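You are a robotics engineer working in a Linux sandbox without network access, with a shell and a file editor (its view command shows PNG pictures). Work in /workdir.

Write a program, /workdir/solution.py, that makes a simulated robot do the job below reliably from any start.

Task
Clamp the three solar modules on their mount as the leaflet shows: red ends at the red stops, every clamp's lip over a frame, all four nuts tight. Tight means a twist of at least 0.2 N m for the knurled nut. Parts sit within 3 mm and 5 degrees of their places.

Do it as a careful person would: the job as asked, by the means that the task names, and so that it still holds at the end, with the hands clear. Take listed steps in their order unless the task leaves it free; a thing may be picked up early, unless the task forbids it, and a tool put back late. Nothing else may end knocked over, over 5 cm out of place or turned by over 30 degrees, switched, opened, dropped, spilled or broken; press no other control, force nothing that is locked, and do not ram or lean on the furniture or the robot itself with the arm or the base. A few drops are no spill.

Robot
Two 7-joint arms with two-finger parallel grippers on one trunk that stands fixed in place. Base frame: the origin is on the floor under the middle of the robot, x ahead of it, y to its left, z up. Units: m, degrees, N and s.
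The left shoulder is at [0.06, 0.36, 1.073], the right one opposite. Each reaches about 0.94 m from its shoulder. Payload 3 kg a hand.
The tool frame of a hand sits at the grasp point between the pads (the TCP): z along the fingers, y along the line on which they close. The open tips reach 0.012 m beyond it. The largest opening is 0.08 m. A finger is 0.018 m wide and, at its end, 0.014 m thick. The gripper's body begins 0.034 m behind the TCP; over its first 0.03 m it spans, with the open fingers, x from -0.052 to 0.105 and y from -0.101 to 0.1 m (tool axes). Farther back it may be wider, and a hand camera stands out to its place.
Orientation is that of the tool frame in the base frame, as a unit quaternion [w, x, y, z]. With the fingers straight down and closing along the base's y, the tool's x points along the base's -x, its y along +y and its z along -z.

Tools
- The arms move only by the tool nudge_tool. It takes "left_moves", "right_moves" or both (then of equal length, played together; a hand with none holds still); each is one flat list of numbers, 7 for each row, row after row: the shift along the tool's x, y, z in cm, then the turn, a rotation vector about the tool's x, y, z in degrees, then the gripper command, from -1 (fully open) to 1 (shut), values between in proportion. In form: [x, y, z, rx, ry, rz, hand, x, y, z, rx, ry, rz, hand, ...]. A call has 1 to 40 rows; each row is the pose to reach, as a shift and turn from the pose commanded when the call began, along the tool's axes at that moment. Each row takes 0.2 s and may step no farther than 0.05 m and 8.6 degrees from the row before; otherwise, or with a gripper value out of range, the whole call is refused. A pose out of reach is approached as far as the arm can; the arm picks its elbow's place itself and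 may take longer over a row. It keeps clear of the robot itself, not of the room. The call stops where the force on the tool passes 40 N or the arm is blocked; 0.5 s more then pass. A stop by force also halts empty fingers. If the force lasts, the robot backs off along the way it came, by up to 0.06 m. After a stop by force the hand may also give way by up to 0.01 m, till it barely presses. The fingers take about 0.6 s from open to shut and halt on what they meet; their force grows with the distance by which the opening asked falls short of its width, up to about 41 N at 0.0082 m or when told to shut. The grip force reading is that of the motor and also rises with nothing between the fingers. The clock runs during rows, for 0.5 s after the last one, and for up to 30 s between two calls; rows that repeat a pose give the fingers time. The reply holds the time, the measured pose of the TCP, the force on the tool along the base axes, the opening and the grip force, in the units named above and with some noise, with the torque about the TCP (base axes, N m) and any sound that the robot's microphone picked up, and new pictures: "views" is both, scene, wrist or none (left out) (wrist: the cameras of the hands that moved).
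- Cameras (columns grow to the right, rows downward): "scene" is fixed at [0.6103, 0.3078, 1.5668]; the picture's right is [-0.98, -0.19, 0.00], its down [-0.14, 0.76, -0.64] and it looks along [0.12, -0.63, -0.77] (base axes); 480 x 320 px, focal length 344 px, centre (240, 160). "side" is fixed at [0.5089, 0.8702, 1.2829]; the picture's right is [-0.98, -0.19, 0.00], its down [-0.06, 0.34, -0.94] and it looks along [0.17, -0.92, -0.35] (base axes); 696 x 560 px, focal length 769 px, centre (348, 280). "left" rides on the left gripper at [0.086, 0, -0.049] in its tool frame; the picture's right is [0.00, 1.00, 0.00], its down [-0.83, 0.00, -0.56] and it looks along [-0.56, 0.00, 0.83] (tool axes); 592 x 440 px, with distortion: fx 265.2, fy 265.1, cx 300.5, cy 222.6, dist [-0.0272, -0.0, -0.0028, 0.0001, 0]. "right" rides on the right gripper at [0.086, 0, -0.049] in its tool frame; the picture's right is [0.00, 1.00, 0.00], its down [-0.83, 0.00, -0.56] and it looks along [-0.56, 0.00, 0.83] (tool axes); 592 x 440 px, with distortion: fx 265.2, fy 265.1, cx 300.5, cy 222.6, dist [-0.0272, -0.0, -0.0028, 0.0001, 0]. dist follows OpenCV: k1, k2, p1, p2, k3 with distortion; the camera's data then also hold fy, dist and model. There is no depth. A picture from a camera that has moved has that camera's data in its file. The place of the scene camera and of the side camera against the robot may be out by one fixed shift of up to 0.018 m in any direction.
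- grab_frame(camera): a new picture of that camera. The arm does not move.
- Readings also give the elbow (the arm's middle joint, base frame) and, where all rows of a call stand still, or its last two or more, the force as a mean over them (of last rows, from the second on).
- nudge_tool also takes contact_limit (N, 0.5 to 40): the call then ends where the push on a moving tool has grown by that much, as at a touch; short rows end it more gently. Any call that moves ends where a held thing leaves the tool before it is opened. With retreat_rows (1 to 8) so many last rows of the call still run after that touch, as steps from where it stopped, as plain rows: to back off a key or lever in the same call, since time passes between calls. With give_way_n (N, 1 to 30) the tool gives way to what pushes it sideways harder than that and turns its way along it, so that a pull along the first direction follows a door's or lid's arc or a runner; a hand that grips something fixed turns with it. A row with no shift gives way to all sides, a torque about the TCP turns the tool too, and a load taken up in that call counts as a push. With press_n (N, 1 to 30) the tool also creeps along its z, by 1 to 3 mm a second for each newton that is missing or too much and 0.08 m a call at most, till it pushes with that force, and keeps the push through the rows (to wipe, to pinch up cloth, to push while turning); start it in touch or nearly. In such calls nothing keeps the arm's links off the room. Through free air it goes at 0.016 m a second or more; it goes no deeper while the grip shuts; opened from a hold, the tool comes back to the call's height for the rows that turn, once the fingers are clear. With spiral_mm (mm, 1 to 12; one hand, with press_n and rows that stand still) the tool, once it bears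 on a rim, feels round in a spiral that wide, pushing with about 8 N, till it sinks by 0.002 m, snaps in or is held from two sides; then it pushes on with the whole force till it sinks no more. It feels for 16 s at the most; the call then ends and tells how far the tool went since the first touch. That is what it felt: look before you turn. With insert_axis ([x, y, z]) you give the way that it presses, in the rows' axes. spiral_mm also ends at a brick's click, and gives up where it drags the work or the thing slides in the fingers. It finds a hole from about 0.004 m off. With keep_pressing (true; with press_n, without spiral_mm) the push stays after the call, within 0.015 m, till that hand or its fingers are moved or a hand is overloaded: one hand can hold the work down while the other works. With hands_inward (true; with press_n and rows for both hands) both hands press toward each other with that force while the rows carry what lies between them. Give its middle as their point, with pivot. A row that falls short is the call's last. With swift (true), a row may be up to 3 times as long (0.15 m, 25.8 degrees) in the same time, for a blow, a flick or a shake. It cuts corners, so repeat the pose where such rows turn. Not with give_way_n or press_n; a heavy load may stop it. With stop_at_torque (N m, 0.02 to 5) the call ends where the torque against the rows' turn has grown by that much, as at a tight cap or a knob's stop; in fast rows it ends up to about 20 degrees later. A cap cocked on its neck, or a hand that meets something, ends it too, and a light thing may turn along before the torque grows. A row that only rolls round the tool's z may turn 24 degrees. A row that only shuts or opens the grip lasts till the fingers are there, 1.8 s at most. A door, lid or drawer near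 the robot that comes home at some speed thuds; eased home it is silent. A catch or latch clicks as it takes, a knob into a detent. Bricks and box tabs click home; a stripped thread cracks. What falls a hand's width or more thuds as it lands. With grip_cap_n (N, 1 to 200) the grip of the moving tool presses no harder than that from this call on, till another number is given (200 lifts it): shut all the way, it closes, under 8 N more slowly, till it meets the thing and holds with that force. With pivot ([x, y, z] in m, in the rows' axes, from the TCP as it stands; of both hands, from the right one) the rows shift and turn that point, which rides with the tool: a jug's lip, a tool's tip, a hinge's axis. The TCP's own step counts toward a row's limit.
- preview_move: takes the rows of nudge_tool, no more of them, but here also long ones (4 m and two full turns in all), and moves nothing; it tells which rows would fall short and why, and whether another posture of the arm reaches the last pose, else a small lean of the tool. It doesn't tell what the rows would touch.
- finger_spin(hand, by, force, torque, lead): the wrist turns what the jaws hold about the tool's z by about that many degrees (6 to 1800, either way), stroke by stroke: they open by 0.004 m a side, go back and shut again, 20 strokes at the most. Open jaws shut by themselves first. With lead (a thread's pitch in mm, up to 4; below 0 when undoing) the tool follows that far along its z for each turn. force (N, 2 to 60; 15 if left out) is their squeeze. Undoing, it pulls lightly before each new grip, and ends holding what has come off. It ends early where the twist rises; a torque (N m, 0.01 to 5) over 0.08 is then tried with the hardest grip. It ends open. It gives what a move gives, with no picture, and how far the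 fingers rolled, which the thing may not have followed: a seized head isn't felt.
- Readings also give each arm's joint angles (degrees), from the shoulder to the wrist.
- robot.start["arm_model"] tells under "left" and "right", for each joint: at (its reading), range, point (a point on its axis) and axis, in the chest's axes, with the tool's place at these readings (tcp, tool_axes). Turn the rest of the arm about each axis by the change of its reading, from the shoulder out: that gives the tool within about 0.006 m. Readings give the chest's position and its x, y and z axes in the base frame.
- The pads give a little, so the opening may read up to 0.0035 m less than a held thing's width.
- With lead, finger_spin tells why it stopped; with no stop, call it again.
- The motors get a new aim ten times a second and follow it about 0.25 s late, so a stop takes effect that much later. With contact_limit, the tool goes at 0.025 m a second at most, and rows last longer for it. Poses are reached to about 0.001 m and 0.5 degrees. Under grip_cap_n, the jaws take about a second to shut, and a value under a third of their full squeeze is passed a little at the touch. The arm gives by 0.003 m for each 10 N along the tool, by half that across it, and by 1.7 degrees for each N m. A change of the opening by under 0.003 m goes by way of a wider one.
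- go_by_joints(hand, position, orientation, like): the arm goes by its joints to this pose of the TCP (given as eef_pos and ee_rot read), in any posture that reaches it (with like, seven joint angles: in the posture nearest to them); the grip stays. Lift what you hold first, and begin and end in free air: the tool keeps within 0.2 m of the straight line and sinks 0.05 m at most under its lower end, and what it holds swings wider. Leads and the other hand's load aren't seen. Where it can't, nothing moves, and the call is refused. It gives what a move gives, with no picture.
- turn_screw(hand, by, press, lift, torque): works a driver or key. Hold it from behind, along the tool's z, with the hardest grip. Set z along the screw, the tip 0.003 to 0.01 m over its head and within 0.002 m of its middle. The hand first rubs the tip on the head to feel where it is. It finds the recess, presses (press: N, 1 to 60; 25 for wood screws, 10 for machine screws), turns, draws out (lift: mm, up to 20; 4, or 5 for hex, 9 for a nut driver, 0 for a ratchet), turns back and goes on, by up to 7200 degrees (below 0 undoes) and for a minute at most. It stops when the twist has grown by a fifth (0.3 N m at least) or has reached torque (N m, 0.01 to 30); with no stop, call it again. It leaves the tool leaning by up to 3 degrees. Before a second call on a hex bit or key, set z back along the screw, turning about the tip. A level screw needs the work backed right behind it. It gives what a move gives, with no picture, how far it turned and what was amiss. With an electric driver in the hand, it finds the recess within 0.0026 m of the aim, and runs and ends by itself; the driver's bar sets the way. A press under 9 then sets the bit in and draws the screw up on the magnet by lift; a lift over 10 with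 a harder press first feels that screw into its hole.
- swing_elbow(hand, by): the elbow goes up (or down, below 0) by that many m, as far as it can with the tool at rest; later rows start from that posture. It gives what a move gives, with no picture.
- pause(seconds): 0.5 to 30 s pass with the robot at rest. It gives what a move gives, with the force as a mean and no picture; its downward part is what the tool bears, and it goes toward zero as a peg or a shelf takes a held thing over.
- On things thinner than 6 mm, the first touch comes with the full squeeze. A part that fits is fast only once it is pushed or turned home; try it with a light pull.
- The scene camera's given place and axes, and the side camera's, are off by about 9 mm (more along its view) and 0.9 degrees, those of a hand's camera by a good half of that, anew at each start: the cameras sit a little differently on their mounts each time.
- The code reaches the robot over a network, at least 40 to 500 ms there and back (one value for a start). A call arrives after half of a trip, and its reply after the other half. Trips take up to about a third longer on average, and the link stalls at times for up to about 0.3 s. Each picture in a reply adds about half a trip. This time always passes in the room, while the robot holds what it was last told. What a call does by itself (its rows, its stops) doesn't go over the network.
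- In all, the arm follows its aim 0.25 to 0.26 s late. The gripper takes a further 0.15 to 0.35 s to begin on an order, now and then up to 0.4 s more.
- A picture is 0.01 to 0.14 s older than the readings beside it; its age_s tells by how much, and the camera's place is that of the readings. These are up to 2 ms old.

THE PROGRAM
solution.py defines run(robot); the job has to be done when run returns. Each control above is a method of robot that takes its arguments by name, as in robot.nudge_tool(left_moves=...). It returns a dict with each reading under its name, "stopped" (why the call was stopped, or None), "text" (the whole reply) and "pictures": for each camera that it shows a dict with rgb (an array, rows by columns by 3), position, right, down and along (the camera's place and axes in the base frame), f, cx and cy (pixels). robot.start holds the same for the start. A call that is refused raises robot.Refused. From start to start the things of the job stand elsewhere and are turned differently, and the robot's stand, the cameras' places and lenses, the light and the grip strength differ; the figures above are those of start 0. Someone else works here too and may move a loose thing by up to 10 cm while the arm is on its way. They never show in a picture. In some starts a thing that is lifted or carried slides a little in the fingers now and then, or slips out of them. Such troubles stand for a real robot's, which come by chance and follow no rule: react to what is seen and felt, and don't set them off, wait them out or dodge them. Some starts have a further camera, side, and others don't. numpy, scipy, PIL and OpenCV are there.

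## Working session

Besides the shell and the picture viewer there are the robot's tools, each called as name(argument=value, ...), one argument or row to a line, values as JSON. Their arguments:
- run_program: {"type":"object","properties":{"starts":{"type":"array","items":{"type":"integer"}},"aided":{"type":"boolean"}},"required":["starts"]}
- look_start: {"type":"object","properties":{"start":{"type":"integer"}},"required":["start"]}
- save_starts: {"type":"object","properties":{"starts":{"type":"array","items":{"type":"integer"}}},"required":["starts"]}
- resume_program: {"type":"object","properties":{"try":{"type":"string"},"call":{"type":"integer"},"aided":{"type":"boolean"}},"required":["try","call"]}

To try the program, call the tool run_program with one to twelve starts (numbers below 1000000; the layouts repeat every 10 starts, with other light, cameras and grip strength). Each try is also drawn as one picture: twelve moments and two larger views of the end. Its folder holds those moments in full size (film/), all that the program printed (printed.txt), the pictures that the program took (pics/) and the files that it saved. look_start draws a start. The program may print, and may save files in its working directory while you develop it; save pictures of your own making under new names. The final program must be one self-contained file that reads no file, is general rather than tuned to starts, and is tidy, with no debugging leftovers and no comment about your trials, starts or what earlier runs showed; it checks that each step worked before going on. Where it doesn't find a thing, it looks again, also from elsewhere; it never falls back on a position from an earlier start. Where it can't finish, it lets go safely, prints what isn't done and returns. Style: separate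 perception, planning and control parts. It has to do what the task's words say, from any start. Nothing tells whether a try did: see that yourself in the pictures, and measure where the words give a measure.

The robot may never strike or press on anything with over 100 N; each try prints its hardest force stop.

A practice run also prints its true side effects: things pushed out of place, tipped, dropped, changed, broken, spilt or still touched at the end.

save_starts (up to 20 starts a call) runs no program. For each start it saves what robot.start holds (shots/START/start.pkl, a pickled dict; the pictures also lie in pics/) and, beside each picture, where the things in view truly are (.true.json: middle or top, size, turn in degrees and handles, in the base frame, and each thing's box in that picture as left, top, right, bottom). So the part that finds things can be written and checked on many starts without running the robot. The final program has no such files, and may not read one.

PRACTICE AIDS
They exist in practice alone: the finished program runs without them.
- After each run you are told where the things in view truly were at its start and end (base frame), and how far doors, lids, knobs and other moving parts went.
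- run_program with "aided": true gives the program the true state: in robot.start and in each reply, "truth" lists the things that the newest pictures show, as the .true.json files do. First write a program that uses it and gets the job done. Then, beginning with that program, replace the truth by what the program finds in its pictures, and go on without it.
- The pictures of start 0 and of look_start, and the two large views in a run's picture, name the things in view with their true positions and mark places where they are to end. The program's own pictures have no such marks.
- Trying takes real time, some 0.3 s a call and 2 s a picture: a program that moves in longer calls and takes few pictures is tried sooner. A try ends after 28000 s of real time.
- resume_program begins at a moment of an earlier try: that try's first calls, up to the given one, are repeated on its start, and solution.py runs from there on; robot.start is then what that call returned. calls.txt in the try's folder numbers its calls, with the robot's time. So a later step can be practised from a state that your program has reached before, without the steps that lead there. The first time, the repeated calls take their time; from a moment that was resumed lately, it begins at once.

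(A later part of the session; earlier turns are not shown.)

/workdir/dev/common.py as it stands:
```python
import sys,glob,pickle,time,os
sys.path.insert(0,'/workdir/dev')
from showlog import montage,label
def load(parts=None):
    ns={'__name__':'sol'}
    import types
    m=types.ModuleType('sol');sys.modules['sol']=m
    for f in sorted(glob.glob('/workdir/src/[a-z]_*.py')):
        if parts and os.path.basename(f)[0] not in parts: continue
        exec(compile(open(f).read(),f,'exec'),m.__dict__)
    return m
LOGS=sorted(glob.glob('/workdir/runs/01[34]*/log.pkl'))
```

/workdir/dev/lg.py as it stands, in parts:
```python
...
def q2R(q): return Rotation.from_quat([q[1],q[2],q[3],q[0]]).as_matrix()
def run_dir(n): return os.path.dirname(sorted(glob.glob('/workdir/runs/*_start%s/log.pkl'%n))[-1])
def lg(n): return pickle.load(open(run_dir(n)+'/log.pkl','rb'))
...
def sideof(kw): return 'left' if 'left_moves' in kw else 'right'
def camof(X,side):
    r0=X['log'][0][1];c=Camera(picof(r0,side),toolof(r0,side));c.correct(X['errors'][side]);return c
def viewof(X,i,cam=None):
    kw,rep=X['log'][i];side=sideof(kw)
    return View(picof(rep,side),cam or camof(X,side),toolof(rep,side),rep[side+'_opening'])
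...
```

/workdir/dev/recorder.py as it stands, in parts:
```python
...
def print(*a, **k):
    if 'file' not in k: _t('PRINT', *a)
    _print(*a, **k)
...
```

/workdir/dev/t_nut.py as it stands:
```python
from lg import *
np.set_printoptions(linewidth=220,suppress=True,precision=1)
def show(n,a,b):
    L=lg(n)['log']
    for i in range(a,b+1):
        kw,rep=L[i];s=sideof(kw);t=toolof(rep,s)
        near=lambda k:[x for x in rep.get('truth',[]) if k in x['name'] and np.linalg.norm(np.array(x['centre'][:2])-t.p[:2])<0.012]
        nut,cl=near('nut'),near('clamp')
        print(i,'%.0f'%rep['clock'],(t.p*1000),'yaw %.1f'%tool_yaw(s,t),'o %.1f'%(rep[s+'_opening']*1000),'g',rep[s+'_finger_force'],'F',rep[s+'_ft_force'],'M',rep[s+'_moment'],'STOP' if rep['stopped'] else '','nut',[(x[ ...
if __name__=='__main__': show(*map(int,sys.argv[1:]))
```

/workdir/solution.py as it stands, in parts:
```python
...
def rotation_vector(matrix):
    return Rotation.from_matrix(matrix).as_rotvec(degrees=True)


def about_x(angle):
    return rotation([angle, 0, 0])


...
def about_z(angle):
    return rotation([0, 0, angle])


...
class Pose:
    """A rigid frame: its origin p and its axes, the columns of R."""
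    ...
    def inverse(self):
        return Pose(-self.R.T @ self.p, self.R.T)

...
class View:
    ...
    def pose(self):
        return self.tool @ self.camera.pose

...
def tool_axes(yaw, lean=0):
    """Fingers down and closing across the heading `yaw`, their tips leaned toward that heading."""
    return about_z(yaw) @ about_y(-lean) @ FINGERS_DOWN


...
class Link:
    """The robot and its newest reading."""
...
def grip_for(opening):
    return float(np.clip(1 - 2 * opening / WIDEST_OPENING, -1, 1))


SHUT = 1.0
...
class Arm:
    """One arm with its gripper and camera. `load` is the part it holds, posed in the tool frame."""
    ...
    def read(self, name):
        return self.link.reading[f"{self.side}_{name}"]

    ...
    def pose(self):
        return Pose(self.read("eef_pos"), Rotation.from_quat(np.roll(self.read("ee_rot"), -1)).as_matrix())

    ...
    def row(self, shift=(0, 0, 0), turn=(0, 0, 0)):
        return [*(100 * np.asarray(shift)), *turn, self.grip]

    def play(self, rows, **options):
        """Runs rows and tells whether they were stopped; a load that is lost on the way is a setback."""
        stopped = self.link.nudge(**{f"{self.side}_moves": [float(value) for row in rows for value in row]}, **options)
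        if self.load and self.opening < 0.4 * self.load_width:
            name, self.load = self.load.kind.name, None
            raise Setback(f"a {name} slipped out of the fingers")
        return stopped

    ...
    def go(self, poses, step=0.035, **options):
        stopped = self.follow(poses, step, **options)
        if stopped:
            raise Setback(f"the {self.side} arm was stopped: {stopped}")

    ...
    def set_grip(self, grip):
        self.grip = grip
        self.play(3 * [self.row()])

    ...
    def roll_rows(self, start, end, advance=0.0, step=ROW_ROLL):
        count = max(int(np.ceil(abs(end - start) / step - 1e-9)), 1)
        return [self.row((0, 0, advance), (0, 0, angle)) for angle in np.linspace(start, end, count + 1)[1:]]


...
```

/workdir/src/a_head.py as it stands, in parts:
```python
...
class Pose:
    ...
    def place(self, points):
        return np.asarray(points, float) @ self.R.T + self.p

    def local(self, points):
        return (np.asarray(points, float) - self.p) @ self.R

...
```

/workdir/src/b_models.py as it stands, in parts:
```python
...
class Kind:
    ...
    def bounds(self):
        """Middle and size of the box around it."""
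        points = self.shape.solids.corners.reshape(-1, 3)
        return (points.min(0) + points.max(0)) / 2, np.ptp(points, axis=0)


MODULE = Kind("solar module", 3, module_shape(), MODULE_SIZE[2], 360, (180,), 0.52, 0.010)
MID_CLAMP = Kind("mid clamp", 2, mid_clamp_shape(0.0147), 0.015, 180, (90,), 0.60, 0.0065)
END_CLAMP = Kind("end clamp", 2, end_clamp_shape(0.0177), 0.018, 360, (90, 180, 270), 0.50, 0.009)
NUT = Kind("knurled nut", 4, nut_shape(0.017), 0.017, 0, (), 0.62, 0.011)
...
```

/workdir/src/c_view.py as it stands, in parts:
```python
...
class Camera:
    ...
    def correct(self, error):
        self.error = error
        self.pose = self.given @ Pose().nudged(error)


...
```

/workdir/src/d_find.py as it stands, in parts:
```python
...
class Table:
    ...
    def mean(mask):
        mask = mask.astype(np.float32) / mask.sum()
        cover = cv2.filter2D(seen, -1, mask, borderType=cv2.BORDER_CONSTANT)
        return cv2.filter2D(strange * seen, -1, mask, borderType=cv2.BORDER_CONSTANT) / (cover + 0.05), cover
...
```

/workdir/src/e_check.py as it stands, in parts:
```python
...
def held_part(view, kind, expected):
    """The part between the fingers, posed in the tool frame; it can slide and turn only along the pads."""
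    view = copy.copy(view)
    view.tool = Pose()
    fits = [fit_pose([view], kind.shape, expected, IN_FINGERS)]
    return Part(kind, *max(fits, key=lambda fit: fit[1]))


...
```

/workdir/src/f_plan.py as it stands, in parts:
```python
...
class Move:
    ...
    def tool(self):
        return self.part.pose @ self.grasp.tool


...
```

```bash
cd /workdir/dev && python t_nut.py 110 216 250 | cut -c1-170; python t_nut.py 110 288 292| cut -c1-170;  echo; python t_nut.py 100 362 376 | cut -c1-170; grep -n "tight\|twist\|torque" ../runs/015_start110/calls.txt | head -3 | cut -c1-300
```

```text
216 475 [ 790.1 -267.4  806.8] yaw -97.9 o 24.9 g 8.5 F [0.4, 0.7, -0.7] M [-0.02, 0.0, 0.02]  nut [(-71.0, 0.797)] cl [-89.0]
217 482 [ 790.  -268.8  806.5] yaw -98.6 o 24.0 g 5.6 F [-1.8, 0.1, 0.0] M [0.0, 0.01, 0.0]  nut [(7.0, 0.796)] cl [-89.0]
218 488 [ 790.5 -269.   806.2] yaw 106.0 o 24.1 g 7.1 F [0.9, 0.1, -0.7] M [0.01, -0.04, -0.01] STOP nut [(-60.0, 0.796)] cl [-90.0]
219 492 [ 790.5 -269.   806.2] yaw 106.0 o 23.8 g 21.6 F [-0.9, -0.1, 2.3] M [0.0, 0.0, -0.02]  nut [(-60.0, 0.796)] cl [-90.0]
220 493 [ 789.5 -268.2  805.8] yaw 58.2 o 23.8 g 22.2 F [-6.2, -2.0, 4.2] M [-0.02, 0.01, 0.2]  nut [(-104.0, 0.796)] cl [-90.0]
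221 494 [ 789.6 -268.   805.7] yaw 52.2 o 24.5 g 22.0 F [-3.1, 0.3, 1.3] M [0.01, 0.06, 0.13]  nut [(-105.0, 0.796)] cl [-90.0]
222 495 [ 789.7 -267.7  805.5] yaw 46.2 o 24.2 g 21.8 F [-3.2, 1.1, 1.2] M [-0.08, 0.02, 0.12]  nut [(-105.0, 0.796)] cl [-90.0]
223 496 [ 789.9 -267.5  805.5] yaw 40.0 o 24.2 g 22.0 F [-2.7, 1.1, 1.2] M [0.03, 0.07, 0.1]  nut [(-105.0, 0.796)] cl [-90.0]
224 497 [ 789.8 -267.6  805.5] yaw 34.0 o 23.7 g 22.5 F [-2.3, 1.9, 0.8] M [-0.04, -0.03, -0.03]  nut [(-105.0, 0.796)] cl [-90.0]
225 498 [ 789.8 -267.6  805.5] yaw 28.5 o 23.6 g 22.0 F [-2.2, 0.6, 0.6] M [0.02, 0.01, 0.12]  nut [(-106.0, 0.796)] cl [-90.0]
226 499 [ 789.4 -267.7  805.5] yaw 22.4 o 23.9 g 22.1 F [-2.2, 0.9, -0.1] M [-0.04, -0.01, 0.19]  nut [(-107.0, 0.796)] cl [-90.0]
227 500 [ 789.9 -267.5  805.5] yaw 16.4 o 24.3 g 22.2 F [-2.5, 1.6, 0.5] M [0.0, 0.03, 0.1]  nut [(-107.0, 0.796)] cl [-90.0]
228 501 [ 789.9 -267.5  805.6] yaw 10.1 o 24.3 g 21.8 F [-0.7, 3.8, -0.8] M [0.03, 0.01, 0.05]  nut [(-107.0, 0.796)] cl [-90.0]
229 502 [ 790.1 -267.5  805.5] yaw 4.2 o 24.1 g 21.7 F [-1.1, 2.5, 1.4] M [0.05, 0.04, -0.01]  nut [(-107.0, 0.796)] cl [-90.0]
230 503 [ 790.4 -267.5  805.4] yaw -1.9 o 23.8 g 22.4 F [-0.6, 3.4, 1.2] M [-0.02, 0.02, 0.14]  nut [(-107.0, 0.796)] cl [-90.0]
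231 504 [ 789.6 -267.5  805.3] yaw -7.8 o 24.0 g 21.8 F [0.4, 1.8, 0.8] M [0.01, -0.06, 0.16]  nut [(-108.0, 0.796)] cl [-90.0]
232 505 [ 790.1 -267.6  805.1] yaw -13.7 o 24.4 g 22.4 F [-0.4, 3.3, -0.3] M [0.05, 0.0, 0.13]  nut [(-108.0, 0.796)] cl [-90.0]
233 506 [ 790.1 -267.7  805.1] yaw -19.7 o 24.0 g 22.0 F [1.0, 3.5, -0.9] M [-0.04, 0.03, 0.12]  nut [(-108.0, 0.796)] cl [-90.0]
234 507 [ 789.9 -267.6  805.1] yaw -26.0 o 24.0 g 21.7 F [0.8, 3.4, -0.1] M [0.0, 0.01, 0.05]  nut [(-108.0, 0.796)] cl [-91.0]
235 508 [ 789.8 -267.5  805.1] yaw -32.0 o 24.2 g 21.6 F [-2.0, 2.3, 1.1] M [-0.08, 0.03, -0.1]  nut [(-108.0, 0.796)] cl [-91.0]
236 509 [ 790.3 -267.9  805.1] yaw -37.7 o 24.3 g 21.9 F [1.8, 2.4, -0.2] M [-0.02, 0.04, 0.2]  nut [(-109.0, 0.796)] cl [-91.0]
237 510 [ 790.1 -267.9  805.2] yaw -43.7 o 24.1 g 22.0 F [1.4, 3.7, 0.5] M [0.0, -0.01, 0.14]  nut [(-109.0, 0.796)] cl [-91.0]
238 511 [ 790.5 -268.   805.4] yaw -50.1 o 24.3 g 22.0 F [0.8, 1.1, 0.5] M [0.01, 0.03, 0.11]  nut [(-109.0, 0.796)] cl [-91.0]
239 512 [ 790.8 -268.5  805.4] yaw -55.9 o 23.9 g 21.2 F [0.6, -0.2, 2.4] M [0.01, 0.01, 0.04]  nut [(-109.0, 0.796)] cl [-91.0]
240 513 [ 790.7 -268.8  805.3] yaw -62.0 o 23.7 g 22.0 F [-0.5, 0.0, 0.7] M [-0.01, -0.05, -0.03]  nut [(-109.0, 0.796)] cl [-91.0]
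241 514 [ 790.4 -268.4  805.3] yaw -67.6 o 23.7 g 22.2 F [-0.3, -0.1, 0.7] M [-0.01, 0.12, 0.23]  nut [(-110.0, 0.796)] cl [-91.0]
242 515 [ 790.5 -269.1  805.3] yaw -73.7 o 23.9 g 21.9 F [0.1, -1.2, 0.2] M [0.05, -0.13, 0.13]  nut [(-110.0, 0.796)] cl [-91.0]
243 519 [ 790.3 -268.6  805.1] yaw 101.6 o 24.4 g 21.9 F [3.2, 0.7, -0.1] M [-0.01, 0.1, -0.01]  nut [(-110.0, 0.796)] cl [-91.0]
244 521 [ 789.7 -268.1  804.8] yaw 53.5 o 23.7 g 21.9 F [0.8, -0.4, 0.5] M [0.1, 0.06, 0.0]  nut [(-111.0, 0.796)] cl [-91.0]
245 522 [ 789.5 -268.2  805. ] yaw 47.5 o 23.8 g 21.5 F [-0.4, -0.1, 0.6] M [0.0, -0.04, 0.2]  nut [(-111.0, 0.796)] cl [-91.0]
246 523 [ 789.7 -267.9  805.1] yaw 41.5 o 24.2 g 22.8 F [-1.4, 2.4, 0.0] M [-0.09, -0.09, 0.13]  nut [(-111.0, 0.796)] cl [-91.0]
247 524 [ 789.5 -268.   805.2] yaw 35.4 o 24.2 g 22.1 F [-4.4, 2.6, 0.0] M [0.0, 0.0, 0.07]  nut [(-112.0, 0.796)] cl [-91.0]
248 525 [ 789.5 -268.   805.3] yaw 29.5 o 24.0 g 22.1 F [-2.0, 3.3, 0.7] M [0.01, -0.02, 0.05]  nut [(-112.0, 0.796)] cl [-91.0]
249 526 [ 789.5 -267.9  805.4] yaw 23.5 o 23.7 g 22.3 F [-2.6, 3.0, 0.3] M [-0.05, -0.06, 0.14]  nut [(-112.0, 0.796)] cl [-91.0]
250 527 [ 790.2 -267.6  805.4] yaw 17.5 o 23.7 g 22.4 F [-2.5, 1.8, 0.1] M [0.02, -0.01, 0.21]  nut [(-112.0, 0.796)] cl [-91.0]
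288 568 [ 790.6 -269.   806.3] yaw -66.8 o 24.1 g 22.0 F [2.6, 3.6, 0.0] M [0.01, 0.04, 0.03]  nut [(-118.0, 0.796)] cl [-93.0]
289 569 [ 790.5 -269.2  806.3] yaw -72.5 o 24.1 g 22.2 F [0.0, 1.3, 0.4] M [0.03, -0.04, 0.18]  nut [(-118.0, 0.796)] cl [-93.0]
290 570 [ 790.2 -268.8  806.3] yaw -78.2 o 23.7 g 21.7 F [0.9, 0.3, 3.8] M [0.03, -0.08, 0.16]  nut [(-118.0, 0.796)] cl [-93.0]
291 572 [ 789.8 -268.5  805.5] yaw -78.7 o 32.6 g 0.1 F [-0.2, -0.5, 0.2] M [0.0, 0.02, 0.0]  nut [(-118.0, 0.796)] cl [-93.0]
292 574 [ 789.2 -268.2  835.5] yaw -78.7 o 32.6 g 0.1 F [0.8, 0.1, -0.4] M [-0.05, 0.0, 0.01]  nut [(-118.0, 0.796)] cl [-93.0]

362 993 [ 789.9 -117.   806.5] yaw -87.2 o 23.8 g 13.5 F [0.7, 0.4, -0.2] M [-0.01, 0.05, -0.05]  nut [(77.0, 0.797)] cl [-90.0]
363 1001 [ 789.8 -116.8  806.1] yaw -86.9 o 24.5 g 15.7 F [0.3, 0.8, -0.5] M [0.0, 0.05, 0.02]  nut [(149.0, 0.797)] cl [-90.0]
364 1007 [ 789.2 -116.7  805.9] yaw 129.9 o 23.9 g 14.0 F [-1.1, 2.8, 0.3] M [-0.05, 0.03, 0.07] STOP nut [(84.0, 0.796)] cl [-90.0]
365 1010 [ 790.1 -117.5  805.6] yaw 129.8 o 23.5 g 39.2 F [-1.3, -0.3, 1.9] M [0.05, 0.03, -0.01]  nut [(84.0, 0.796)] cl [-90.0]
366 1012 [ 790.3 -117.1  805.5] yaw 81.7 o 23.5 g 39.4 F [-1.7, 0.3, 1.3] M [0.01, -0.14, -0.01]  nut [(63.0, 0.796)] cl [-90.0]
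367 1014 [ 790.3 -117.4  805.5] yaw 76.2 o 23.5 g 38.7 F [2.2, 0.9, 0.5] M [0.04, 0.21, 0.15]  nut [(63.0, 0.796)] cl [-90.0]
368 1015 [ 790.2 -117.5  805.4] yaw 70.3 o 23.6 g 39.1 F [-0.8, -1.4, 3.0] M [0.03, 0.05, 0.31]  nut [(62.0, 0.796)] cl [-90.0]
369 1017 [ 790.4 -117.2  805.3] yaw 64.4 o 23.9 g 39.1 F [2.3, -0.1, 0.9] M [-0.01, -0.05, 0.25]  nut [(62.0, 0.796)] cl [-90.0]
370 1018 [ 790.4 -117.3  805.1] yaw 58.2 o 23.9 g 38.7 F [-0.7, 0.0, 3.3] M [-0.03, -0.14, 0.18]  nut [(62.0, 0.796)] cl [-90.0]
371 1019 [ 790.1 -117.3  805.2] yaw 52.1 o 23.7 g 38.9 F [1.4, 0.4, 2.0] M [0.06, -0.09, -0.07]  nut [(62.0, 0.796)] cl [-90.0]
372 1021 [ 790.1 -117.4  805.2] yaw 46.5 o 23.7 g 38.8 F [0.2, -0.5, 0.8] M [-0.01, -0.07, 0.24]  nut [(62.0, 0.796)] cl [-90.0]
373 1022 [ 790.  -117.5  805.2] yaw 40.4 o 23.7 g 38.7 F [-2.1, 0.0, 0.0] M [-0.08, -0.06, 0.44]  nut [(61.0, 0.796)] cl [-90.0]
374 1023 [ 790.1 -117.4  805.2] yaw 34.1 o 23.7 g 38.5 F [-0.7, -1.4, 1.3] M [-0.01, 0.06, 0.27]  nut [(61.0, 0.796)] cl [-90.0]
375 1025 [ 790.1 -117.5  805.2] yaw 33.9 o 33.0 g 0.1 F [-0.8, 0.2, -0.3] M [0.02, 0.0, 0.02]  nut [(61.0, 0.796)] cl [-90.0]
376 1028 [ 790.2 -117.4  835. ] yaw 33.9 o 33.0 g 0.1 F [0.0, 0.2, 0.1] M [0.04, -0.01, -0.01]  nut [(61.0, 0.796)] cl [-90.0]
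```

```bash
cd /workdir && sed -n '1,3p;216,221p' runs/015_start110/calls.txt | cut -c1-200; sed -n '240,244p' runs/015_start100/calls.txt | cut -c1-160
cat > dev/xh.py <<'E'

class X:
    def __init__(s, robot):
        s.robot = robot; s.link = Link(robot)
        a = s.arm = Arm.__new__(Arm); a.link = s.link; a.side = 'right'; a.grip = grip_for(0.033); a.load = None
        s.stud = np.array([0.79, -0.2675, 0.8045])
    def nut(s):
        t = s.arm.pose.p
        near = lambda k: [x['yaw'] for x in s.link.reading.get('truth', []) if k in x['name'] and np.linalg.norm(np.array(x['centre'][:2]) - t[:2]) < 0.02]
        return near('nut'), near('clamp')
    def say(s, tag):
        a = s.arm
        print(tag, 'yaw %.0f' % a.yaw, 'o', a.opening, 'g', a.read('finger_force'), 'F', a.read('ft_force'), 'Mz', a.read('moment')[2], 'STOP' if s.link.reading['stopped'] else '', s.nut())
    def regrip(s, dx=0, dz=0, tilt=0, yaw=150, **k):
        a = s.arm
        a.set_grip(grip_for(0.036))
        R = tool_axes(a.yaw)
        a.go([Pose(s.stud + [0, 0, 0.0015], R)])
        a.play(a.roll_rows(0, a.yaw - yaw))
        a.go([Pose(s.stud + [0, 0, 0.0015 + dz], tool_axes(yaw)) @ Pose([dx, 0, 0], about_x(tilt))])
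        a.grip = SHUT; a.play(6 * [a.row()], **k)
E
cat > dev/x1.py <<'E'
def run(robot):
    x = X(robot); a = x.arm; x.say('start')
    x.regrip(); x.say('grip')
    for i in range(10):
        a.play(a.roll_rows(0, 6, step=3)); x.say('s')
    for th in (0.2, 0.25, 0.3, 0.35, 0.45):
        x.regrip()
        a.play(a.roll_rows(0, 120, step=6), stop_at_torque=th); x.say('slow %.2f' % th)
    for th in (0.25, 0.3, 0.35, 0.45):
        x.regrip()
        a.play(a.roll_rows(0, 216, step=24), stop_at_torque=th); x.say('fast %.2f' % th)
    x.regrip()
    r = robot.finger_spin(hand='right', by=120, force=15, torque=0.3, lead=1); x.link.reading = r
    print(r['text'][:700]); x.say('spin')
E
cat src/[a-z]_*.py dev/xh.py dev/x1.py > solution.py
```

```text
1 4.0 s nudge_tool
2 6.9 s nudge_tool
3 7.7 s nudge_tool
216 475.1 s nudge_tool
217 482.4 s nudge_tool
218 488.4 s nudge_tool
219 491.9 s nudge_tool
220 493.2 s nudge_tool
221 494.2 s nudge_tool
240 630.1 s nudge_tool
241 636.0 s nudge_tool
242 639.1 s nudge_tool
243 640.9 s nudge_tool
244 642.2 s nudge_tool
```

resume_program(
  try="runs/015_start110",
  call=218,
  aided=true,
)

```text
start 110: the program ran to its end; ended at 642 s after 75 calls; force stops 0; side effects: none; picture: runs/018_start110/film.png
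truly, at the start (base frame, m): solar module middle [0.726, 0.013, 0.747], turned 99.0 degrees; solar module middle [0.845, -0.468, 0.747], turned -91.0 degrees; solar module middle [0.724, -0.609, 0.747], turned -108.0 degrees; end clamp middle [0.557, -0.025, 0.749], turned 45.0 degrees; mid clamp middle [0.577, -0.217, 0.747], turned -155.0 degrees; mid clamp middle [0.667, -0.156, 0.747], turned -158.0 degrees; end clamp middle [0.636, -0.306, 0.749], turned 123.0 degrees; knurled nut middle [0.641, -0.22, 0.748], turned 105.0 degrees; knurled nut middle [0.664, -0.444, 0.748], turned 22.0 degrees; knurled nut middle [0.754, -0.301, 0.748], turned 36.0 degrees; knurled nut middle [0.556, -0.475, 0.748], turned -130.0 degrees
truly, at the end (base frame, m): solar module middle [0.791, -0.305, 0.777], turned -90.0 degrees; solar module middle [0.791, -0.229, 0.777], turned 90.0 degrees; solar module middle [0.791, -0.155, 0.777], turned -90.0 degrees; end clamp middle [0.557, -0.025, 0.749], turned 45.0 degrees; mid clamp middle [0.79, -0.192, 0.78], turned -91.0 degrees; mid clamp middle [0.789, -0.268, 0.78], turned -90.0 degrees; end clamp middle [0.791, -0.02, 0.752], turned 90.0 degrees; knurled nut middle [0.641, -0.22, 0.748], turned 105.0 degrees; knurled nut middle [0.664, -0.444, 0.748], turned 22.0 degrees; knurled nut middle [0.649, -0.374, 0.748], turned 37.0 degrees; knurled nut middle [0.556, -0.475, 0.748], turned -130.0 degrees; leaflet middle [1.015, -0.137, 0.873], turned -104.0 degrees
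start yaw -100 o 0.022 g 0.0 F [0.4, 0.5, 0.1] Mz 0.01  ([], [-90.0])
grip yaw 150 o 0.0054 g 21.6 F [-2.7, -0.6, 0.3] Mz 0.02  ([], [-90.0])
s yaw 144 o 0.0053 g 22.3 F [-2.1, -2.9, 0.1] Mz -0.05  ([], [-90.0])
s yaw 138 o 0.0053 g 21.8 F [0.0, -3.0, 0.3] Mz 0.01  ([], [-90.0])
s yaw 132 o 0.0053 g 22.6 F [0.8, -4.3, 0.8] Mz 0.09  ([], [-90.0])
s yaw 126 o 0.0054 g 21.6 F [0.7, -2.3, 0.2] Mz 0.08  ([], [-90.0])
s yaw 120 o 0.0054 g 22.4 F [-1.8, -2.6, 0.0] Mz 0.07  ([], [-90.0])
s yaw 114 o 0.0054 g 22.0 F [-5.3, -4.7, 0.3] Mz 0.05  ([], [-90.0])
s yaw 108 o 0.0053 g 22.1 F [-0.1, -4.5, 0.0] Mz 0.03  ([], [-90.0])
s yaw 102 o 0.0053 g 22.1 F [-3.4, -2.2, -1.2] Mz 0.14  ([], [-90.0])
s yaw 96 o 0.0054 g 22.7 F [-0.5, -3.5, 0.0] Mz 0.06  ([], [-90.0])
s yaw 90 o 0.0054 g 22.1 F [-2.2, -3.4, 0.7] Mz 0.08  ([], [-90.0])
slow 0.20 yaw 30 o 0.0056 g 21.8 F [1.6, -0.9, 1.4] Mz -0.06  ([], [-90.0])
slow 0.25 yaw 30 o 0.0054 g 22.4 F [-1.2, -1.5, -0.1] Mz 0.06  ([], [-90.0])
slow 0.30 yaw 30 o 0.0058 g 21.9 F [-1.3, -0.6, 2.9] Mz 0.04  ([], [-90.0])
slow 0.35 yaw 29 o 0.0051 g 22.4 F [-4.2, 2.4, 2.8] Mz -0.05  ([], [-90.0])
slow 0.45 yaw 30 o 0.0054 g 21.6 F [-1.3, -1.5, 1.0] Mz 0.02  ([], [-90.0])
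fast 0.25 yaw -67 o 0.0052 g 21.6 F [-0.7, 0.8, -0.6] Mz -0.1  ([], [-90.0])
fast 0.30 yaw -67 o 0.0056 g 21.6 F [-0.1, -0.3, 0.5] Mz -0.04  ([], [-90.0])
fast 0.35 yaw -66 o 0.0052 g 21.8 F [0.0, -0.7, -0.4] Mz 0.09  ([], [-90.0])
fast 0.45 yaw -67 o 0.0054 g 21.9 F [-1.3, -4.1, 0.7] Mz 0.04  ([], [-90.0])
clock: 642.4
left_eef_pos: [0.4194, 0.3295, 1.0985]
left_ee_rot: [0.0, 0.0, 1.0, 0.0]
left_ft_force: [0.4, 0.4, -0.1]
left_mean force: [0.18, 0.11, -0.25]
left_moment: [0.0, 0.03, 0.03]
left_opening: 0.0798
left_finger_force: 0.1
left_joint angles: [12.8, -35.2, -7.0, 147.8, -4.4, 67.2, 8.7]
left_elbow: [-0.0502, 0.3957, 1.3766]
right_eef_pos: [0.7893, -0.268, 0.8069]
right_ee_rot: [0.001, -0.254, 0.967, 0.0]
right_ft_force: [-0.1, -0.1, -0.8]
right_mean force: [-0.13, -0.06, 0.1]
right_moment: [-0.03, -0.03, -0.04]
right_opening: 0.0124
right_finger_force: 0.0
right_joint angles: [3.7, 52.6, 4.6, 77.9, -4.7, 49.6, -19.8]
right_elbow: [0.3616, -0.3349, 1.2009]
chest position: [0.0002, 0.0001
spin yaw 29 o 0.0124 g 0.0 F [-0.1, -0.1, -0.8] Mz -0.04  ([], [-90.0])
```

```bash
cd /workdir && cat > dev/xh.py <<'E'

class X:
    def __init__(s, arm, stud):
        s.arm = arm; s.link = arm.link; s.robot = arm.link.robot; s.stud = stud
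    def nut(s):
        t = s.arm.pose.p
        near = lambda k: [x['yaw'] for x in s.link.reading.get('truth', []) if k in x['name'] and np.linalg.norm(np.array(x['centre'][:2]) - t[:2]) < 0.02]
        return near('nut') + near('clamp')
    def say(s, tag):
        a = s.arm
        print(tag, 'yaw %.0f' % a.yaw, 'o %.1f' % (1000 * a.opening), 'F', *np.round(a.read('ft_force')).astype(int), 'Mz', a.read('moment')[2], 'STOP' if s.link.reading['stopped'] else '', *s.nut(), file=s.out, flush=True)
    out = open('x.txt', 'w')
    def regrip(s, dx=0, dz=0, tilt=0, yaw=150, **k):
        a = s.arm
        a.set_grip(grip_for(0.036))
        a.go([Pose(s.stud + [0, 0, 0.001], tool_axes(a.yaw))])
        a.play(a.roll_rows(0, a.yaw - yaw))
        a.go([Pose(s.stud + [0, 0, 0.001 + dz], tool_axes(yaw)) @ Pose([dx, 0, 0], about_x(tilt))])
        a.grip = SHUT; a.play(6 * [a.row()], **k)
    def turn(s, by, step, **k):
        a = s.arm; o = a.pose.inverse(); c = Pose(s.stud)
        rows = []
        for t in np.arange(step, by + 0.1, step):
            P = o @ c @ Pose(R=about_z(-t)) @ c.inverse() @ a.pose
            rows.append(a.row(P.p, rotation_vector(P.R)))
        a.play(rows, **k)
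_lay = lay_out
def lay_out(mount, red):
    P = _lay(mount, red); return [P[5], P[10], P[6], P[9]]
_N = [0]
def tighten_nut(arm, stud):
    _N[0] += 1
    x = X(arm, stud); x.say('start')
    try: (first if _N[0] == 1 else second)(x, arm)
    except Exception as e: print('ERR', repr(e), file=x.out, flush=True)
    arm.load_width = 0.025
    return True
E
cat > dev/x1.py <<'E'
def spin(x, **k):
    r = x.robot.finger_spin(hand='right', **k); x.link.reading = r; x.arm.grip = grip_for(0.033)
    print([l for l in r['text'].split('\n') if not l.startswith(('left', 'right_', 'chest', 'truth'))], file=x.out); x.say('spin')
def first(x, a):
    x.regrip(); x.say('grip %s' % a.read('finger_force'))
    for i in range(14):
        a.play(a.roll_rows(0, 6, step=3)); x.say('s')
    for th in (0.2, 0.25, 0.3, 0.4):
        x.regrip()
        a.play(a.roll_rows(0, 120, step=4), stop_at_torque=th); x.say('slow %.2f' % th)
    for th in (0.25, 0.3, 0.4):
        x.regrip()
        a.play(a.roll_rows(0, 216, step=24), stop_at_torque=th); x.say('fast %.2f' % th)
    for k in (dict(), dict(dz=0.005), dict(dz=-0.004), dict(dx=0.005), dict(dx=0.008), dict(dx=-0.008), dict(tilt=5)):
        x.regrip(**k); x.say('  g'); x.turn(90, 6); x.say(str(k))
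def second(x, a):
    x.regrip(yaw=60); spin(x, by=120, force=15, torque=0.25, lead=1)
    spin(x, by=120, force=60, torque=0.3, lead=1)
    spin(x, by=360, force=60, torque=1.0)
    for i in range(2):
        x.regrip(); a.play(a.roll_rows(0, 216, step=24)); x.say('fast')
    for i in range(2):
        x.regrip(); a.play(a.roll_rows(0, 150, step=25), swift=True); x.say('swift')
    for i in range(2):
        x.regrip(); a.play(a.roll_rows(0, 120, step=3)); x.say('slow')
    x.regrip(); a.play(a.roll_rows(0, 90, step=6), press_n=8); x.say('press')
E
cat src/[a-z]_*.py dev/xh.py dev/x1.py > solution.py
```

```text
(no output)
```

run_program(
  starts=[110,100],
  aided=true,
)

```text
start 110: the program ran to its end; ended at 751 s after 314 calls; force stops 2, the hardest at 56 N; side effects: none; picture: runs/019_start110/film.png
truly, at the start (base frame, m): solar module middle [0.726, 0.013, 0.747], turned 99.0 degrees; solar module middle [0.845, -0.468, 0.747], turned -91.0 degrees; solar module middle [0.724, -0.609, 0.747], turned -108.0 degrees; end clamp middle [0.557, -0.025, 0.749], turned 45.0 degrees; mid clamp middle [0.577, -0.217, 0.747], turned -155.0 degrees; mid clamp middle [0.667, -0.156, 0.747], turned -158.0 degrees; end clamp middle [0.636, -0.306, 0.749], turned 123.0 degrees; knurled nut middle [0.641, -0.22, 0.748], turned 105.0 degrees; knurled nut middle [0.664, -0.444, 0.748], turned 22.0 degrees; knurled nut middle [0.754, -0.301, 0.748], turned 36.0 degrees; knurled nut middle [0.556, -0.475, 0.748], turned -130.0 degrees
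truly, at the end (base frame, m): solar module middle [0.726, 0.013, 0.747], turned 99.0 degrees; solar module middle [0.845, -0.468, 0.747], turned -91.0 degrees; solar module middle [0.724, -0.609, 0.747], turned -108.0 degrees; end clamp middle [0.79, -0.122, 0.779], turned -90.0 degrees; mid clamp middle [0.577, -0.217, 0.747], turned -155.0 degrees; mid clamp middle [0.667, -0.156, 0.747], turned -158.0 degrees; end clamp middle [0.79, -0.339, 0.779], turned 90.0 degrees; knurled nut middle [0.641, -0.22, 0.748], turned 105.0 degrees; knurled nut middle [0.79, -0.343, 0.796], turned 79.0 degrees; knurled nut middle [0.754, -0.301, 0.748], turned 36.0 degrees; knurled nut middle [0.79, -0.117, 0.796], turned -57.0 degrees
a end clamp slipped out of the fingers
end clamp 1 lies 2 mm and 8 degrees off its place
knurled nut 1 lies 1 mm and 5 degrees off its place

start 100: the program ran to its end; ended at 792 s after 294 calls; force stops 0; side effects: none; picture: runs/019_start100/film.png
truly, at the start (base frame, m): solar module middle [0.726, 0.013, 0.747], turned 99.0 degrees; solar module middle [0.845, -0.468, 0.747], turned -91.0 degrees; solar module middle [0.724, -0.609, 0.747], turned -108.0 degrees; end clamp middle [0.557, -0.025, 0.749], turned 45.0 degrees; mid clamp middle [0.577, -0.217, 0.747], turned -155.0 degrees; mid clamp middle [0.667, -0.156, 0.747], turned -158.0 degrees; end clamp middle [0.636, -0.306, 0.749], turned 123.0 degrees; knurled nut middle [0.641, -0.22, 0.748], turned 105.0 degrees; knurled nut middle [0.664, -0.444, 0.748], turned 22.0 degrees; knurled nut middle [0.754, -0.301, 0.748], turned 36.0 degrees; knurled nut middle [0.556, -0.475, 0.748], turned -130.0 degrees
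truly, at the end (base frame, m): solar module middle [0.726, 0.013, 0.747], turned 99.0 degrees; solar module middle [0.845, -0.468, 0.747], turned -91.0 degrees; solar module middle [0.724, -0.609, 0.747], turned -108.0 degrees; end clamp middle [0.79, -0.12, 0.779], turned -90.0 degrees; mid clamp middle [0.577, -0.217, 0.747], turned -155.0 degrees; mid clamp middle [0.667, -0.156, 0.747], turned -158.0 degrees; end clamp middle [0.79, -0.34, 0.779], turned 90.0 degrees; knurled nut middle [0.641, -0.22, 0.748], turned 105.0 degrees; knurled nut middle [0.79, -0.118, 0.796], turned 75.0 degrees; knurled nut middle [0.754, -0.301, 0.748], turned 36.0 degrees; knurled nut middle [0.79, -0.342, 0.796], turned 88.0 degrees
knurled nut 1 lies 0 mm and 5 degrees off its place
```

```bash
cd /workdir && for n in 110 100; do echo == $n; cut -c1-520 runs/019_start$n/x.txt; done
```

```text
== 110
start yaw -85 o 24.4 F -1 0 0 Mz -0.01 STOP -34.0 -90.0
grip 22.3 yaw 150 o 24.1 F 4 3 0 Mz 0.05  -34.0 -90.0
s yaw 144 o 24.1 F 0 3 0 Mz 0.11  -39.0 -90.0
s yaw 138 o 24.1 F 3 5 0 Mz -0.01  -40.0 -90.0
s yaw 132 o 23.8 F 3 4 0 Mz 0.02  -40.0 -90.0
s yaw 125 o 23.5 F -1 1 0 Mz 0.06  -40.0 -90.0
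s yaw 120 o 23.5 F 5 5 0 Mz 0.1  -44.0 -90.0
s yaw 114 o 23.6 F 4 5 1 Mz 0.15  -47.0 -90.0
s yaw 108 o 24.4 F 7 4 -1 Mz 0.12  -47.0 -90.0
s yaw 102 o 24.5 F 4 4 0 Mz 0.12  -48.0 -90.0
s yaw 95 o 24.1 F 4 3 0 Mz -0.01  -48.0 -90.0
s yaw 89 o 23.8 F 4 0 0 Mz 0.05  -48.0 -90.0
s yaw 84 o 23.8 F 2 1 1 Mz 0.24  -48.0 -90.0
s yaw 78 o 24.1 F 4 1 0 Mz 0.15  -48.0 -90.0
s yaw 72 o 23.9 F 3 -1 0 Mz 0.1  -48.0 -90.0
s yaw 66 o 24.1 F 4 -1 1 Mz 0.1  -48.0 -90.0
slow 0.20 yaw 146 o 23.7 F 0 2 0 Mz -0.01 STOP -49.0 -90.0
slow 0.25 yaw 145 o 23.6 F 2 2 -1 Mz 0.02 STOP -49.0 -90.0
slow 0.30 yaw 30 o 23.8 F -1 1 1 Mz -0.02  -50.0 -90.0
slow 0.40 yaw 30 o 24.2 F -2 2 2 Mz 0.0  -52.0 -90.0
fast 0.25 yaw 17 o 24.1 F 0 1 0 Mz 0.1 STOP -54.0 -90.0
fast 0.30 yaw -66 o 23.6 F 6 4 0 Mz 0.02  -54.0 -90.0
fast 0.40 yaw -67 o 23.6 F 1 1 1 Mz -0.09  -55.0 -90.0
  g yaw 150 o 24.3 F 1 1 1 Mz -0.02  -55.0 -90.0
{} yaw 60 o 24.4 F -2 1 0 Mz 0.03  -56.0 -90.0
  g yaw 150 o 24.1 F 2 3 -1 Mz -0.01  -56.0 -90.0
{'dz': 0.005} yaw 59 o 23.9 F 0 0 1 Mz 0.03  -56.0 -90.0
  g yaw 150 o 24.2 F 1 2 1 Mz -0.07  -56.0 -90.0
{'dz': -0.004} yaw 60 o 24.5 F -3 0 1 Mz 0.12  -56.0 -90.0
  g yaw 150 o 24.3 F 1 1 0 Mz 0.01  -56.0 -90.0
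{'dx': 0.005} yaw 60 o 19.8 F -24 -20 9 Mz 0.23  -57.0 -90.0
ERR Setback('the right arm was stopped: stopped in row 2 (right hand): the force on the tool passed its limit at 56 N (the readings are from after the stop); the commanded pose is now the measured one')
start yaw -41 o 24.3 F 0 2 0 Mz 0.08 STOP 99.0 90.0
['clock: 598.3', 'stops so far: 2, the hardest at 56 N', 'fingers rolled: 120.0', 'strokes: 2']
spin yaw -60 o 38.0 F -2 0 0 Mz 0.0  98.0 90.0
['clock: 614.8', 'stops so far: 2, the hardest at 56 N', 'fingers rolled: 120.0', 'strokes: 2']
spin yaw -60 o 38.3 F -1 -1 0 Mz 0.03  92.0 90.0
['clock: 644.2', 'stops so far: 2, the hardest at 56 N', 'fingers rolled: 360.0', 'strokes: 3']
spin yaw -60 o 38.0 F 0 1 1 Mz 0.01  90.0 90.0
fast yaw -66 o 24.4 F 1 4 0 Mz 0.08  87.0 90.0
fast yaw -67 o 24.5 F -2 2 2 Mz 0.09  85.0 90.0
swift yaw -0 o 24.7 F 0 -1 0 Mz 0.1  83.0 90.0
swift yaw -1 o 24.2 F 2 0 -1 Mz -0.02  82.0 90.0
slow yaw 30 o 24.1 F -4 2 1 Mz 0.17  81.0 90.0
slow yaw 30 o 24.1 F -2 -1 1 Mz 0.19  81.0 90.0
press yaw 60 o 23.9 F -5 1 9 Mz 0.17  79.0 90.0
== 100
start yaw 121 o 24.3 F 0 3 1 Mz 0.07 STOP 105.0 -90.0
grip 39.1 yaw 150 o 23.8 F 0 -3 0 Mz 0.02  105.0 -90.0
s yaw 144 o 23.8 F -3 -1 1 Mz 0.18  99.0 -90.0
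s yaw 139 o 23.8 F 3 0 0 Mz 0.24  94.0 -90.0
s yaw 133 o 23.4 F 1 2 1 Mz 0.33  90.0 -90.0
s yaw 127 o 23.4 F -2 -2 3 Mz 0.48  86.0 -90.0
s yaw 121 o 23.7 F -2 -2 1 Mz 0.31  85.0 -90.0
s yaw 114 o 24.1 F -1 -1 0 Mz 0.17  85.0 -90.0
s yaw 108 o 24.0 F -1 0 0 Mz 0.15  85.0 -90.0
s yaw 102 o 23.1 F -1 -1 0 Mz 0.05  85.0 -90.0
s yaw 96 o 23.1 F 0 0 0 Mz 0.28  84.0 -90.0
s yaw 90 o 23.8 F 0 -1 0 Mz 0.23  84.0 -90.0
s yaw 84 o 23.6 F -1 -1 1 Mz 0.27  84.0 -90.0
s yaw 78 o 24.0 F 5 4 0 Mz 0.07  83.0 -90.0
s yaw 72 o 23.8 F 2 -2 0 Mz 0.07  83.0 -90.0
s yaw 66 o 23.5 F 2 0 0 Mz 0.36  83.0 -90.0
slow 0.20 yaw 125 o 23.3 F 0 1 0 Mz 0.01 STOP 83.0 -90.0
slow 0.25 yaw 149 o 24.1 F 0 0 0 Mz -0.08 STOP 82.0 -90.0
slow 0.30 yaw 124 o 23.7 F -1 0 0 Mz 0.02 STOP 82.0 -90.0
slow 0.40 yaw 124 o 23.4 F 2 2 1 Mz -0.12 STOP 82.0 -90.0
fast 0.25 yaw 122 o 23.4 F 2 -2 1 Mz 0.05 STOP 81.0 -90.0
fast 0.30 yaw 62 o 23.5 F 2 1 0 Mz -0.02 STOP 81.0 -90.0
fast 0.40 yaw -66 o 23.9 F -1 -1 1 Mz 0.27  79.0 -90.0
  g yaw 150 o 23.6 F -2 -2 2 Mz 0.06  79.0 -90.0
{} yaw 61 o 23.6 F 0 -1 0 Mz 0.32  78.0 -90.0
  g yaw 150 o 23.4 F -2 0 1 Mz -0.01  78.0 -90.0
{'dz': 0.005} yaw 60 o 23.4 F -2 0 -1 Mz 0.18  78.0 -90.0
  g yaw 150 o 23.8 F 2 1 0 Mz 0.11  77.0 -90.0
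{'dz': -0.004} yaw 61 o 23.8 F -3 0 1 Mz 0.36  77.0 -90.0
  g yaw 150 o 23.7 F 0 -2 0 Mz 0.08  77.0 -90.0
{'dx': 0.005} yaw 60 o 23.7 F -3 0 0 Mz 0.33  76.0 -90.0
  g yaw 150 o 23.5 F 3 4 0 Mz 0.02  76.0 -90.0
{'dx': 0.008} yaw 110 o 0.0 F 0 0 0 Mz -0.01 STOP -90.0
  g yaw 150 o 23.3 F 3 2 0 Mz 0.08  76.0 -90.0
{'dx': -0.008} yaw 113 o 0.0 F -2 2 1 Mz 0.0 STOP
  g yaw 149 o 23.9 F 1 1 0 Mz 0.07  75.0 -90.0
{'tilt': 5} yaw 60 o 23.9 F 1 0 0 Mz 0.21  75.0 -90.0
start yaw 103 o 24.1 F 2 -1 0 Mz -0.03 STOP 115.0 90.0
['clock: 609.1', 'fingers rolled: 120.0', 'strokes: 2']
spin yaw -60 o 38.2 F 0 1 -1 Mz 0.02  115.0 90.0
['clock: 624.9', 'fingers rolled: 26.0', 'strokes: 2', 'stopped: the twist at the wrist rose to the torque asked for']
spin yaw -96 o 37.7 F 0 0 0 Mz 0.0 STOP 101.0 90.0
['clock: 666.0', 'fingers rolled: 360.0', 'strokes: 5']
spin yaw -96 o 36.4 F -1 0 1 Mz 0.0  95.0 90.0
fast yaw -67 o 23.8 F -1 -1 2 Mz -0.24  94.0 90.0
fast yaw -66 o 23.8 F 2 1 0 Mz 0.05  94.0 90.0
swift yaw -0 o 23.9 F -1 -2 1 Mz 0.1  94.0 90.0
swift yaw -1 o 24.1 F -2 1 0 Mz 0.15  92.0 90.0
slow yaw 30 o 23.9 F 2 -1 0 Mz 0.2  91.0 90.0
slow yaw 30 o 24.0 F 0 -1 1 Mz 0.14  89.0 90.0
press yaw 60 o 24.0 F -5 2 10 Mz 0.32  88.0 90.0
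```

```bash
cd /workdir/dev && sed -i "s#def run_dir(n): return#def run_dir(n): return n if '/' in str(n) else#" lg.py && cat > t_held.py <<'E'
from lg import *
np.set_printoptions(linewidth=220,suppress=True,precision=1)
KN={k.name:k for k in (MODULE,MID_CLAMP,END_CLAMP,NUT)}
def cases(ns):
  for n in ns:
    X=lg(n)
    for ev in X['events']:
        if ev[0]!='held': continue
        _,i,name,p,R,err=ev;kw,rep=X['log'][i];s=sideof(kw);cam=camof(X,s);cam.correct(err)
        v=viewof(X,i,cam);kind=KN[name];exp=Pose(p,R);mid=v.tool.place(exp.place(kind.bounds[0]))
        c=[x for x in rep.get('truth',[]) if x['name']==name and np.linalg.norm(x['centre']-mid)<0.015]
        yield n,i,v,kind,exp,(c[0] if c else None)
if __name__=='__main__':
  S={}
  for n,i,v,kind,exp,tr in cases(range(100,112)):
    if not tr: continue
    f=held_part(v,kind,exp);T=v.tool.local(tr['centre'])
    e0=(exp.place(kind.bounds[0])-T)*1000;e1=(f.pose.place(kind.bounds[0])-T)*1000
    tilt=(v.tool@f.pose).tilt
    S.setdefault(kind.name,[]).append([*e0,*e1,tilt,tr['tilt'],f.score])
    if np.abs(e0).max()>1.9 or np.abs(e1).max()>1.5 or abs(tilt-tr['tilt'])>2.5 or f.score<0.4: print(n,i,kind.name[:7],'exp',e0,'fit',e1,'tilt %.1f true %d'%(tilt,tr['tilt']),'sc %.2f'%f.score,'lean %.0f'%(180-v.tool.tilt))
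  np.set_printoptions(precision=2)
  for k,a in S.items(): a=np.array(a);print(k,len(a),'mean',a.mean(0),'sd',a.std(0))
E
python t_held.py
```

```text
100 32 knurled exp [ 0.4 -0.6  0.6] fit [ 0.7 -0.6  0.2] tilt 1.6 true 0 sc 0.33 lean 0
100 297 knurled exp [-1.   0.5  0.4] fit [-1.5  0.8  0.4] tilt 0.2 true 0 sc 0.84 lean 0
101 59 end cla exp [-2.3  0.1 -3.2] fit [-4.   0.1 -3.8] tilt 0.5 true 1 sc 0.19 lean 48
101 62 end cla exp [-3.1  0.3 -3.3] fit [-2.2  0.4 -3.2] tilt 2.9 true 1 sc 0.16 lean 48
101 176 mid cla exp [-0.2  0.2 -1.5] fit [-0.   0.4 -1.7] tilt 0.1 true 0 sc 0.74 lean 0
101 264 knurled exp [-0.5 -0.1  0.3] fit [-1.6  0.1  0.7] tilt 0.3 true 0 sc 0.75 lean 0
101 373 knurled exp [-0.9 -0.   0.3] fit [-1.7  0.1  0.3] tilt 0.3 true 0 sc 0.84 lean 0
102 290 knurled exp [-0.4 -0.3 -3.6] fit [ 2.3 -0.3 -4.1] tilt 6.6 true 0 sc 0.31 lean 0
102 323 knurled exp [-0.5 -0.1  0.8] fit [-1.6 -0.   1. ] tilt 0.3 true 0 sc 0.90 lean 0
102 461 knurled exp [-0.7  0.3  1. ] fit [-1.7  0.4  0.9] tilt 0.4 true 0 sc 0.90 lean 0
103 33 knurled exp [0.4 0.2 0.5] fit [0.2 0.4 0.4] tilt 1.4 true 0 sc 0.30 lean 6
103 253 end cla exp [ 2.4 -0.6  0.6] fit [ 0.6 -0.4  1.2] tilt 5.3 true 1 sc 0.19 lean 0
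104 81 solar m exp [ 2.6  1.1 -0.5] fit [ 1.3  0.7 -0.4] tilt 0.5 true 0 sc 0.25 lean 18
104 84 solar m exp [ 3.5  1.1 -0.1] fit [ 2.2  1.  -0.2] tilt 0.9 true 0 sc 0.27 lean 18
104 242 end cla exp [0.2 0.3 0.4] fit [ 0.3  0.3 -0.2] tilt 0.7 true 0 sc 0.38 lean 0
105 115 solar m exp [-9.7 -0.3 -6.6] fit [-9.3  0.7 -6.7] tilt 0.6 true 0 sc 0.42 lean 36
105 152 solar m exp [-1.  -0.1 -1.2] fit [ 3.2 -0.4 -1.4] tilt 1.8 true 2 sc 0.32 lean 24
105 258 end cla exp [-0.9 -0.1 -1.8] fit [ 3.1 -0.1 -2.4] tilt 2.7 true 5 sc 0.45 lean 0
106 50 knurled exp [-0.1  0.2  0.9] fit [-1.2  0.1  1.2] tilt 3.1 true 0 sc 0.28 lean 0
106 198 end cla exp [0.3 0.1 0.4] fit [-0.   0.1  0.1] tilt 0.6 true 0 sc 0.37 lean 0
109 32 solar m exp [ 3.6 12.1 -0.9] fit [ 3.5 11.9 -0.6] tilt 1.1 true 0 sc 0.23 lean 12
109 49 mid cla exp [-3.4 -0.1 -1.5] fit [-3.  -0.1 -2.1] tilt 2.7 true 0 sc 0.26 lean 29
109 52 mid cla exp [-2.4  0.3 -1.5] fit [ 0.   0.3 -0.2] tilt 0.7 true 0 sc 0.91 lean 30
109 67 solar m exp [-2.6 -0.2  0.1] fit [ 0.2  0.3 -0.3] tilt 0.2 true 0 sc 0.93 lean 0
109 71 solar m exp [-3.4 -0.4  0.9] fit [-2.2  0.1  0.6] tilt 0.2 true 0 sc 0.62 lean 0
110 30 knurled exp [0.2 0.2 1. ] fit [-1.1  0.2  1.5] tilt 2.3 true 0 sc 0.31 lean 0
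110 197 knurled exp [0.3 0.  1.4] fit [-0.2  0.   1.7] tilt 0.4 true 0 sc 0.89 lean 0
110 301 knurled exp [0.1 0.1 1.4] fit [-0.4  0.1  1.6] tilt 0.3 true 0 sc 0.90 lean 0
110 409 knurled exp [-0.4  0.   1.4] fit [-0.7  0.   1.5] tilt 0.2 true 1 sc 0.93 lean 0
111 38 end cla exp [-3.4  0.2 -2. ] fit [-1.  -0.  -2.4] tilt 0.2 true 2 sc 0.15 lean 42
111 41 end cla exp [-3.2  0.1 -2.6] fit [-1.6 -0.  -2.7] tilt 4.4 true 2 sc 0.22 lean 42
111 279 knurled exp [-0.9  0.1  0.2] fit [-2.   0.2  0.4] tilt 0.3 true 0 sc 0.81 lean 0
knurled nut 88 mean [-0.13 -0.05  0.54 -0.77  0.02  0.69  0.48  0.15  0.83] sd [0.43 0.34 0.69 0.6  0.36 0.7  0.8  0.41 0.14]
solar module 74 mean [-0.18  0.16  0.05  0.01  0.25 -0.1   0.28  0.09  0.81] sd [1.44 1.46 0.92 1.31 1.41 0.87 0.36 0.37 0.16]
mid clamp 42 mean [-0.06  0.07  0.14 -0.23  0.19  0.05  0.51  0.05  0.83] sd [0.81 0.33 0.68 0.64 0.34 0.62 0.41 0.21 0.11]
end clamp 54 mean [-0.29  0.   -0.23 -0.34  0.1  -0.39  0.84  0.31  0.55] sd [0.96 0.3  0.87 0.88 0.29 0.92 0.93 0.81 0.15]
```

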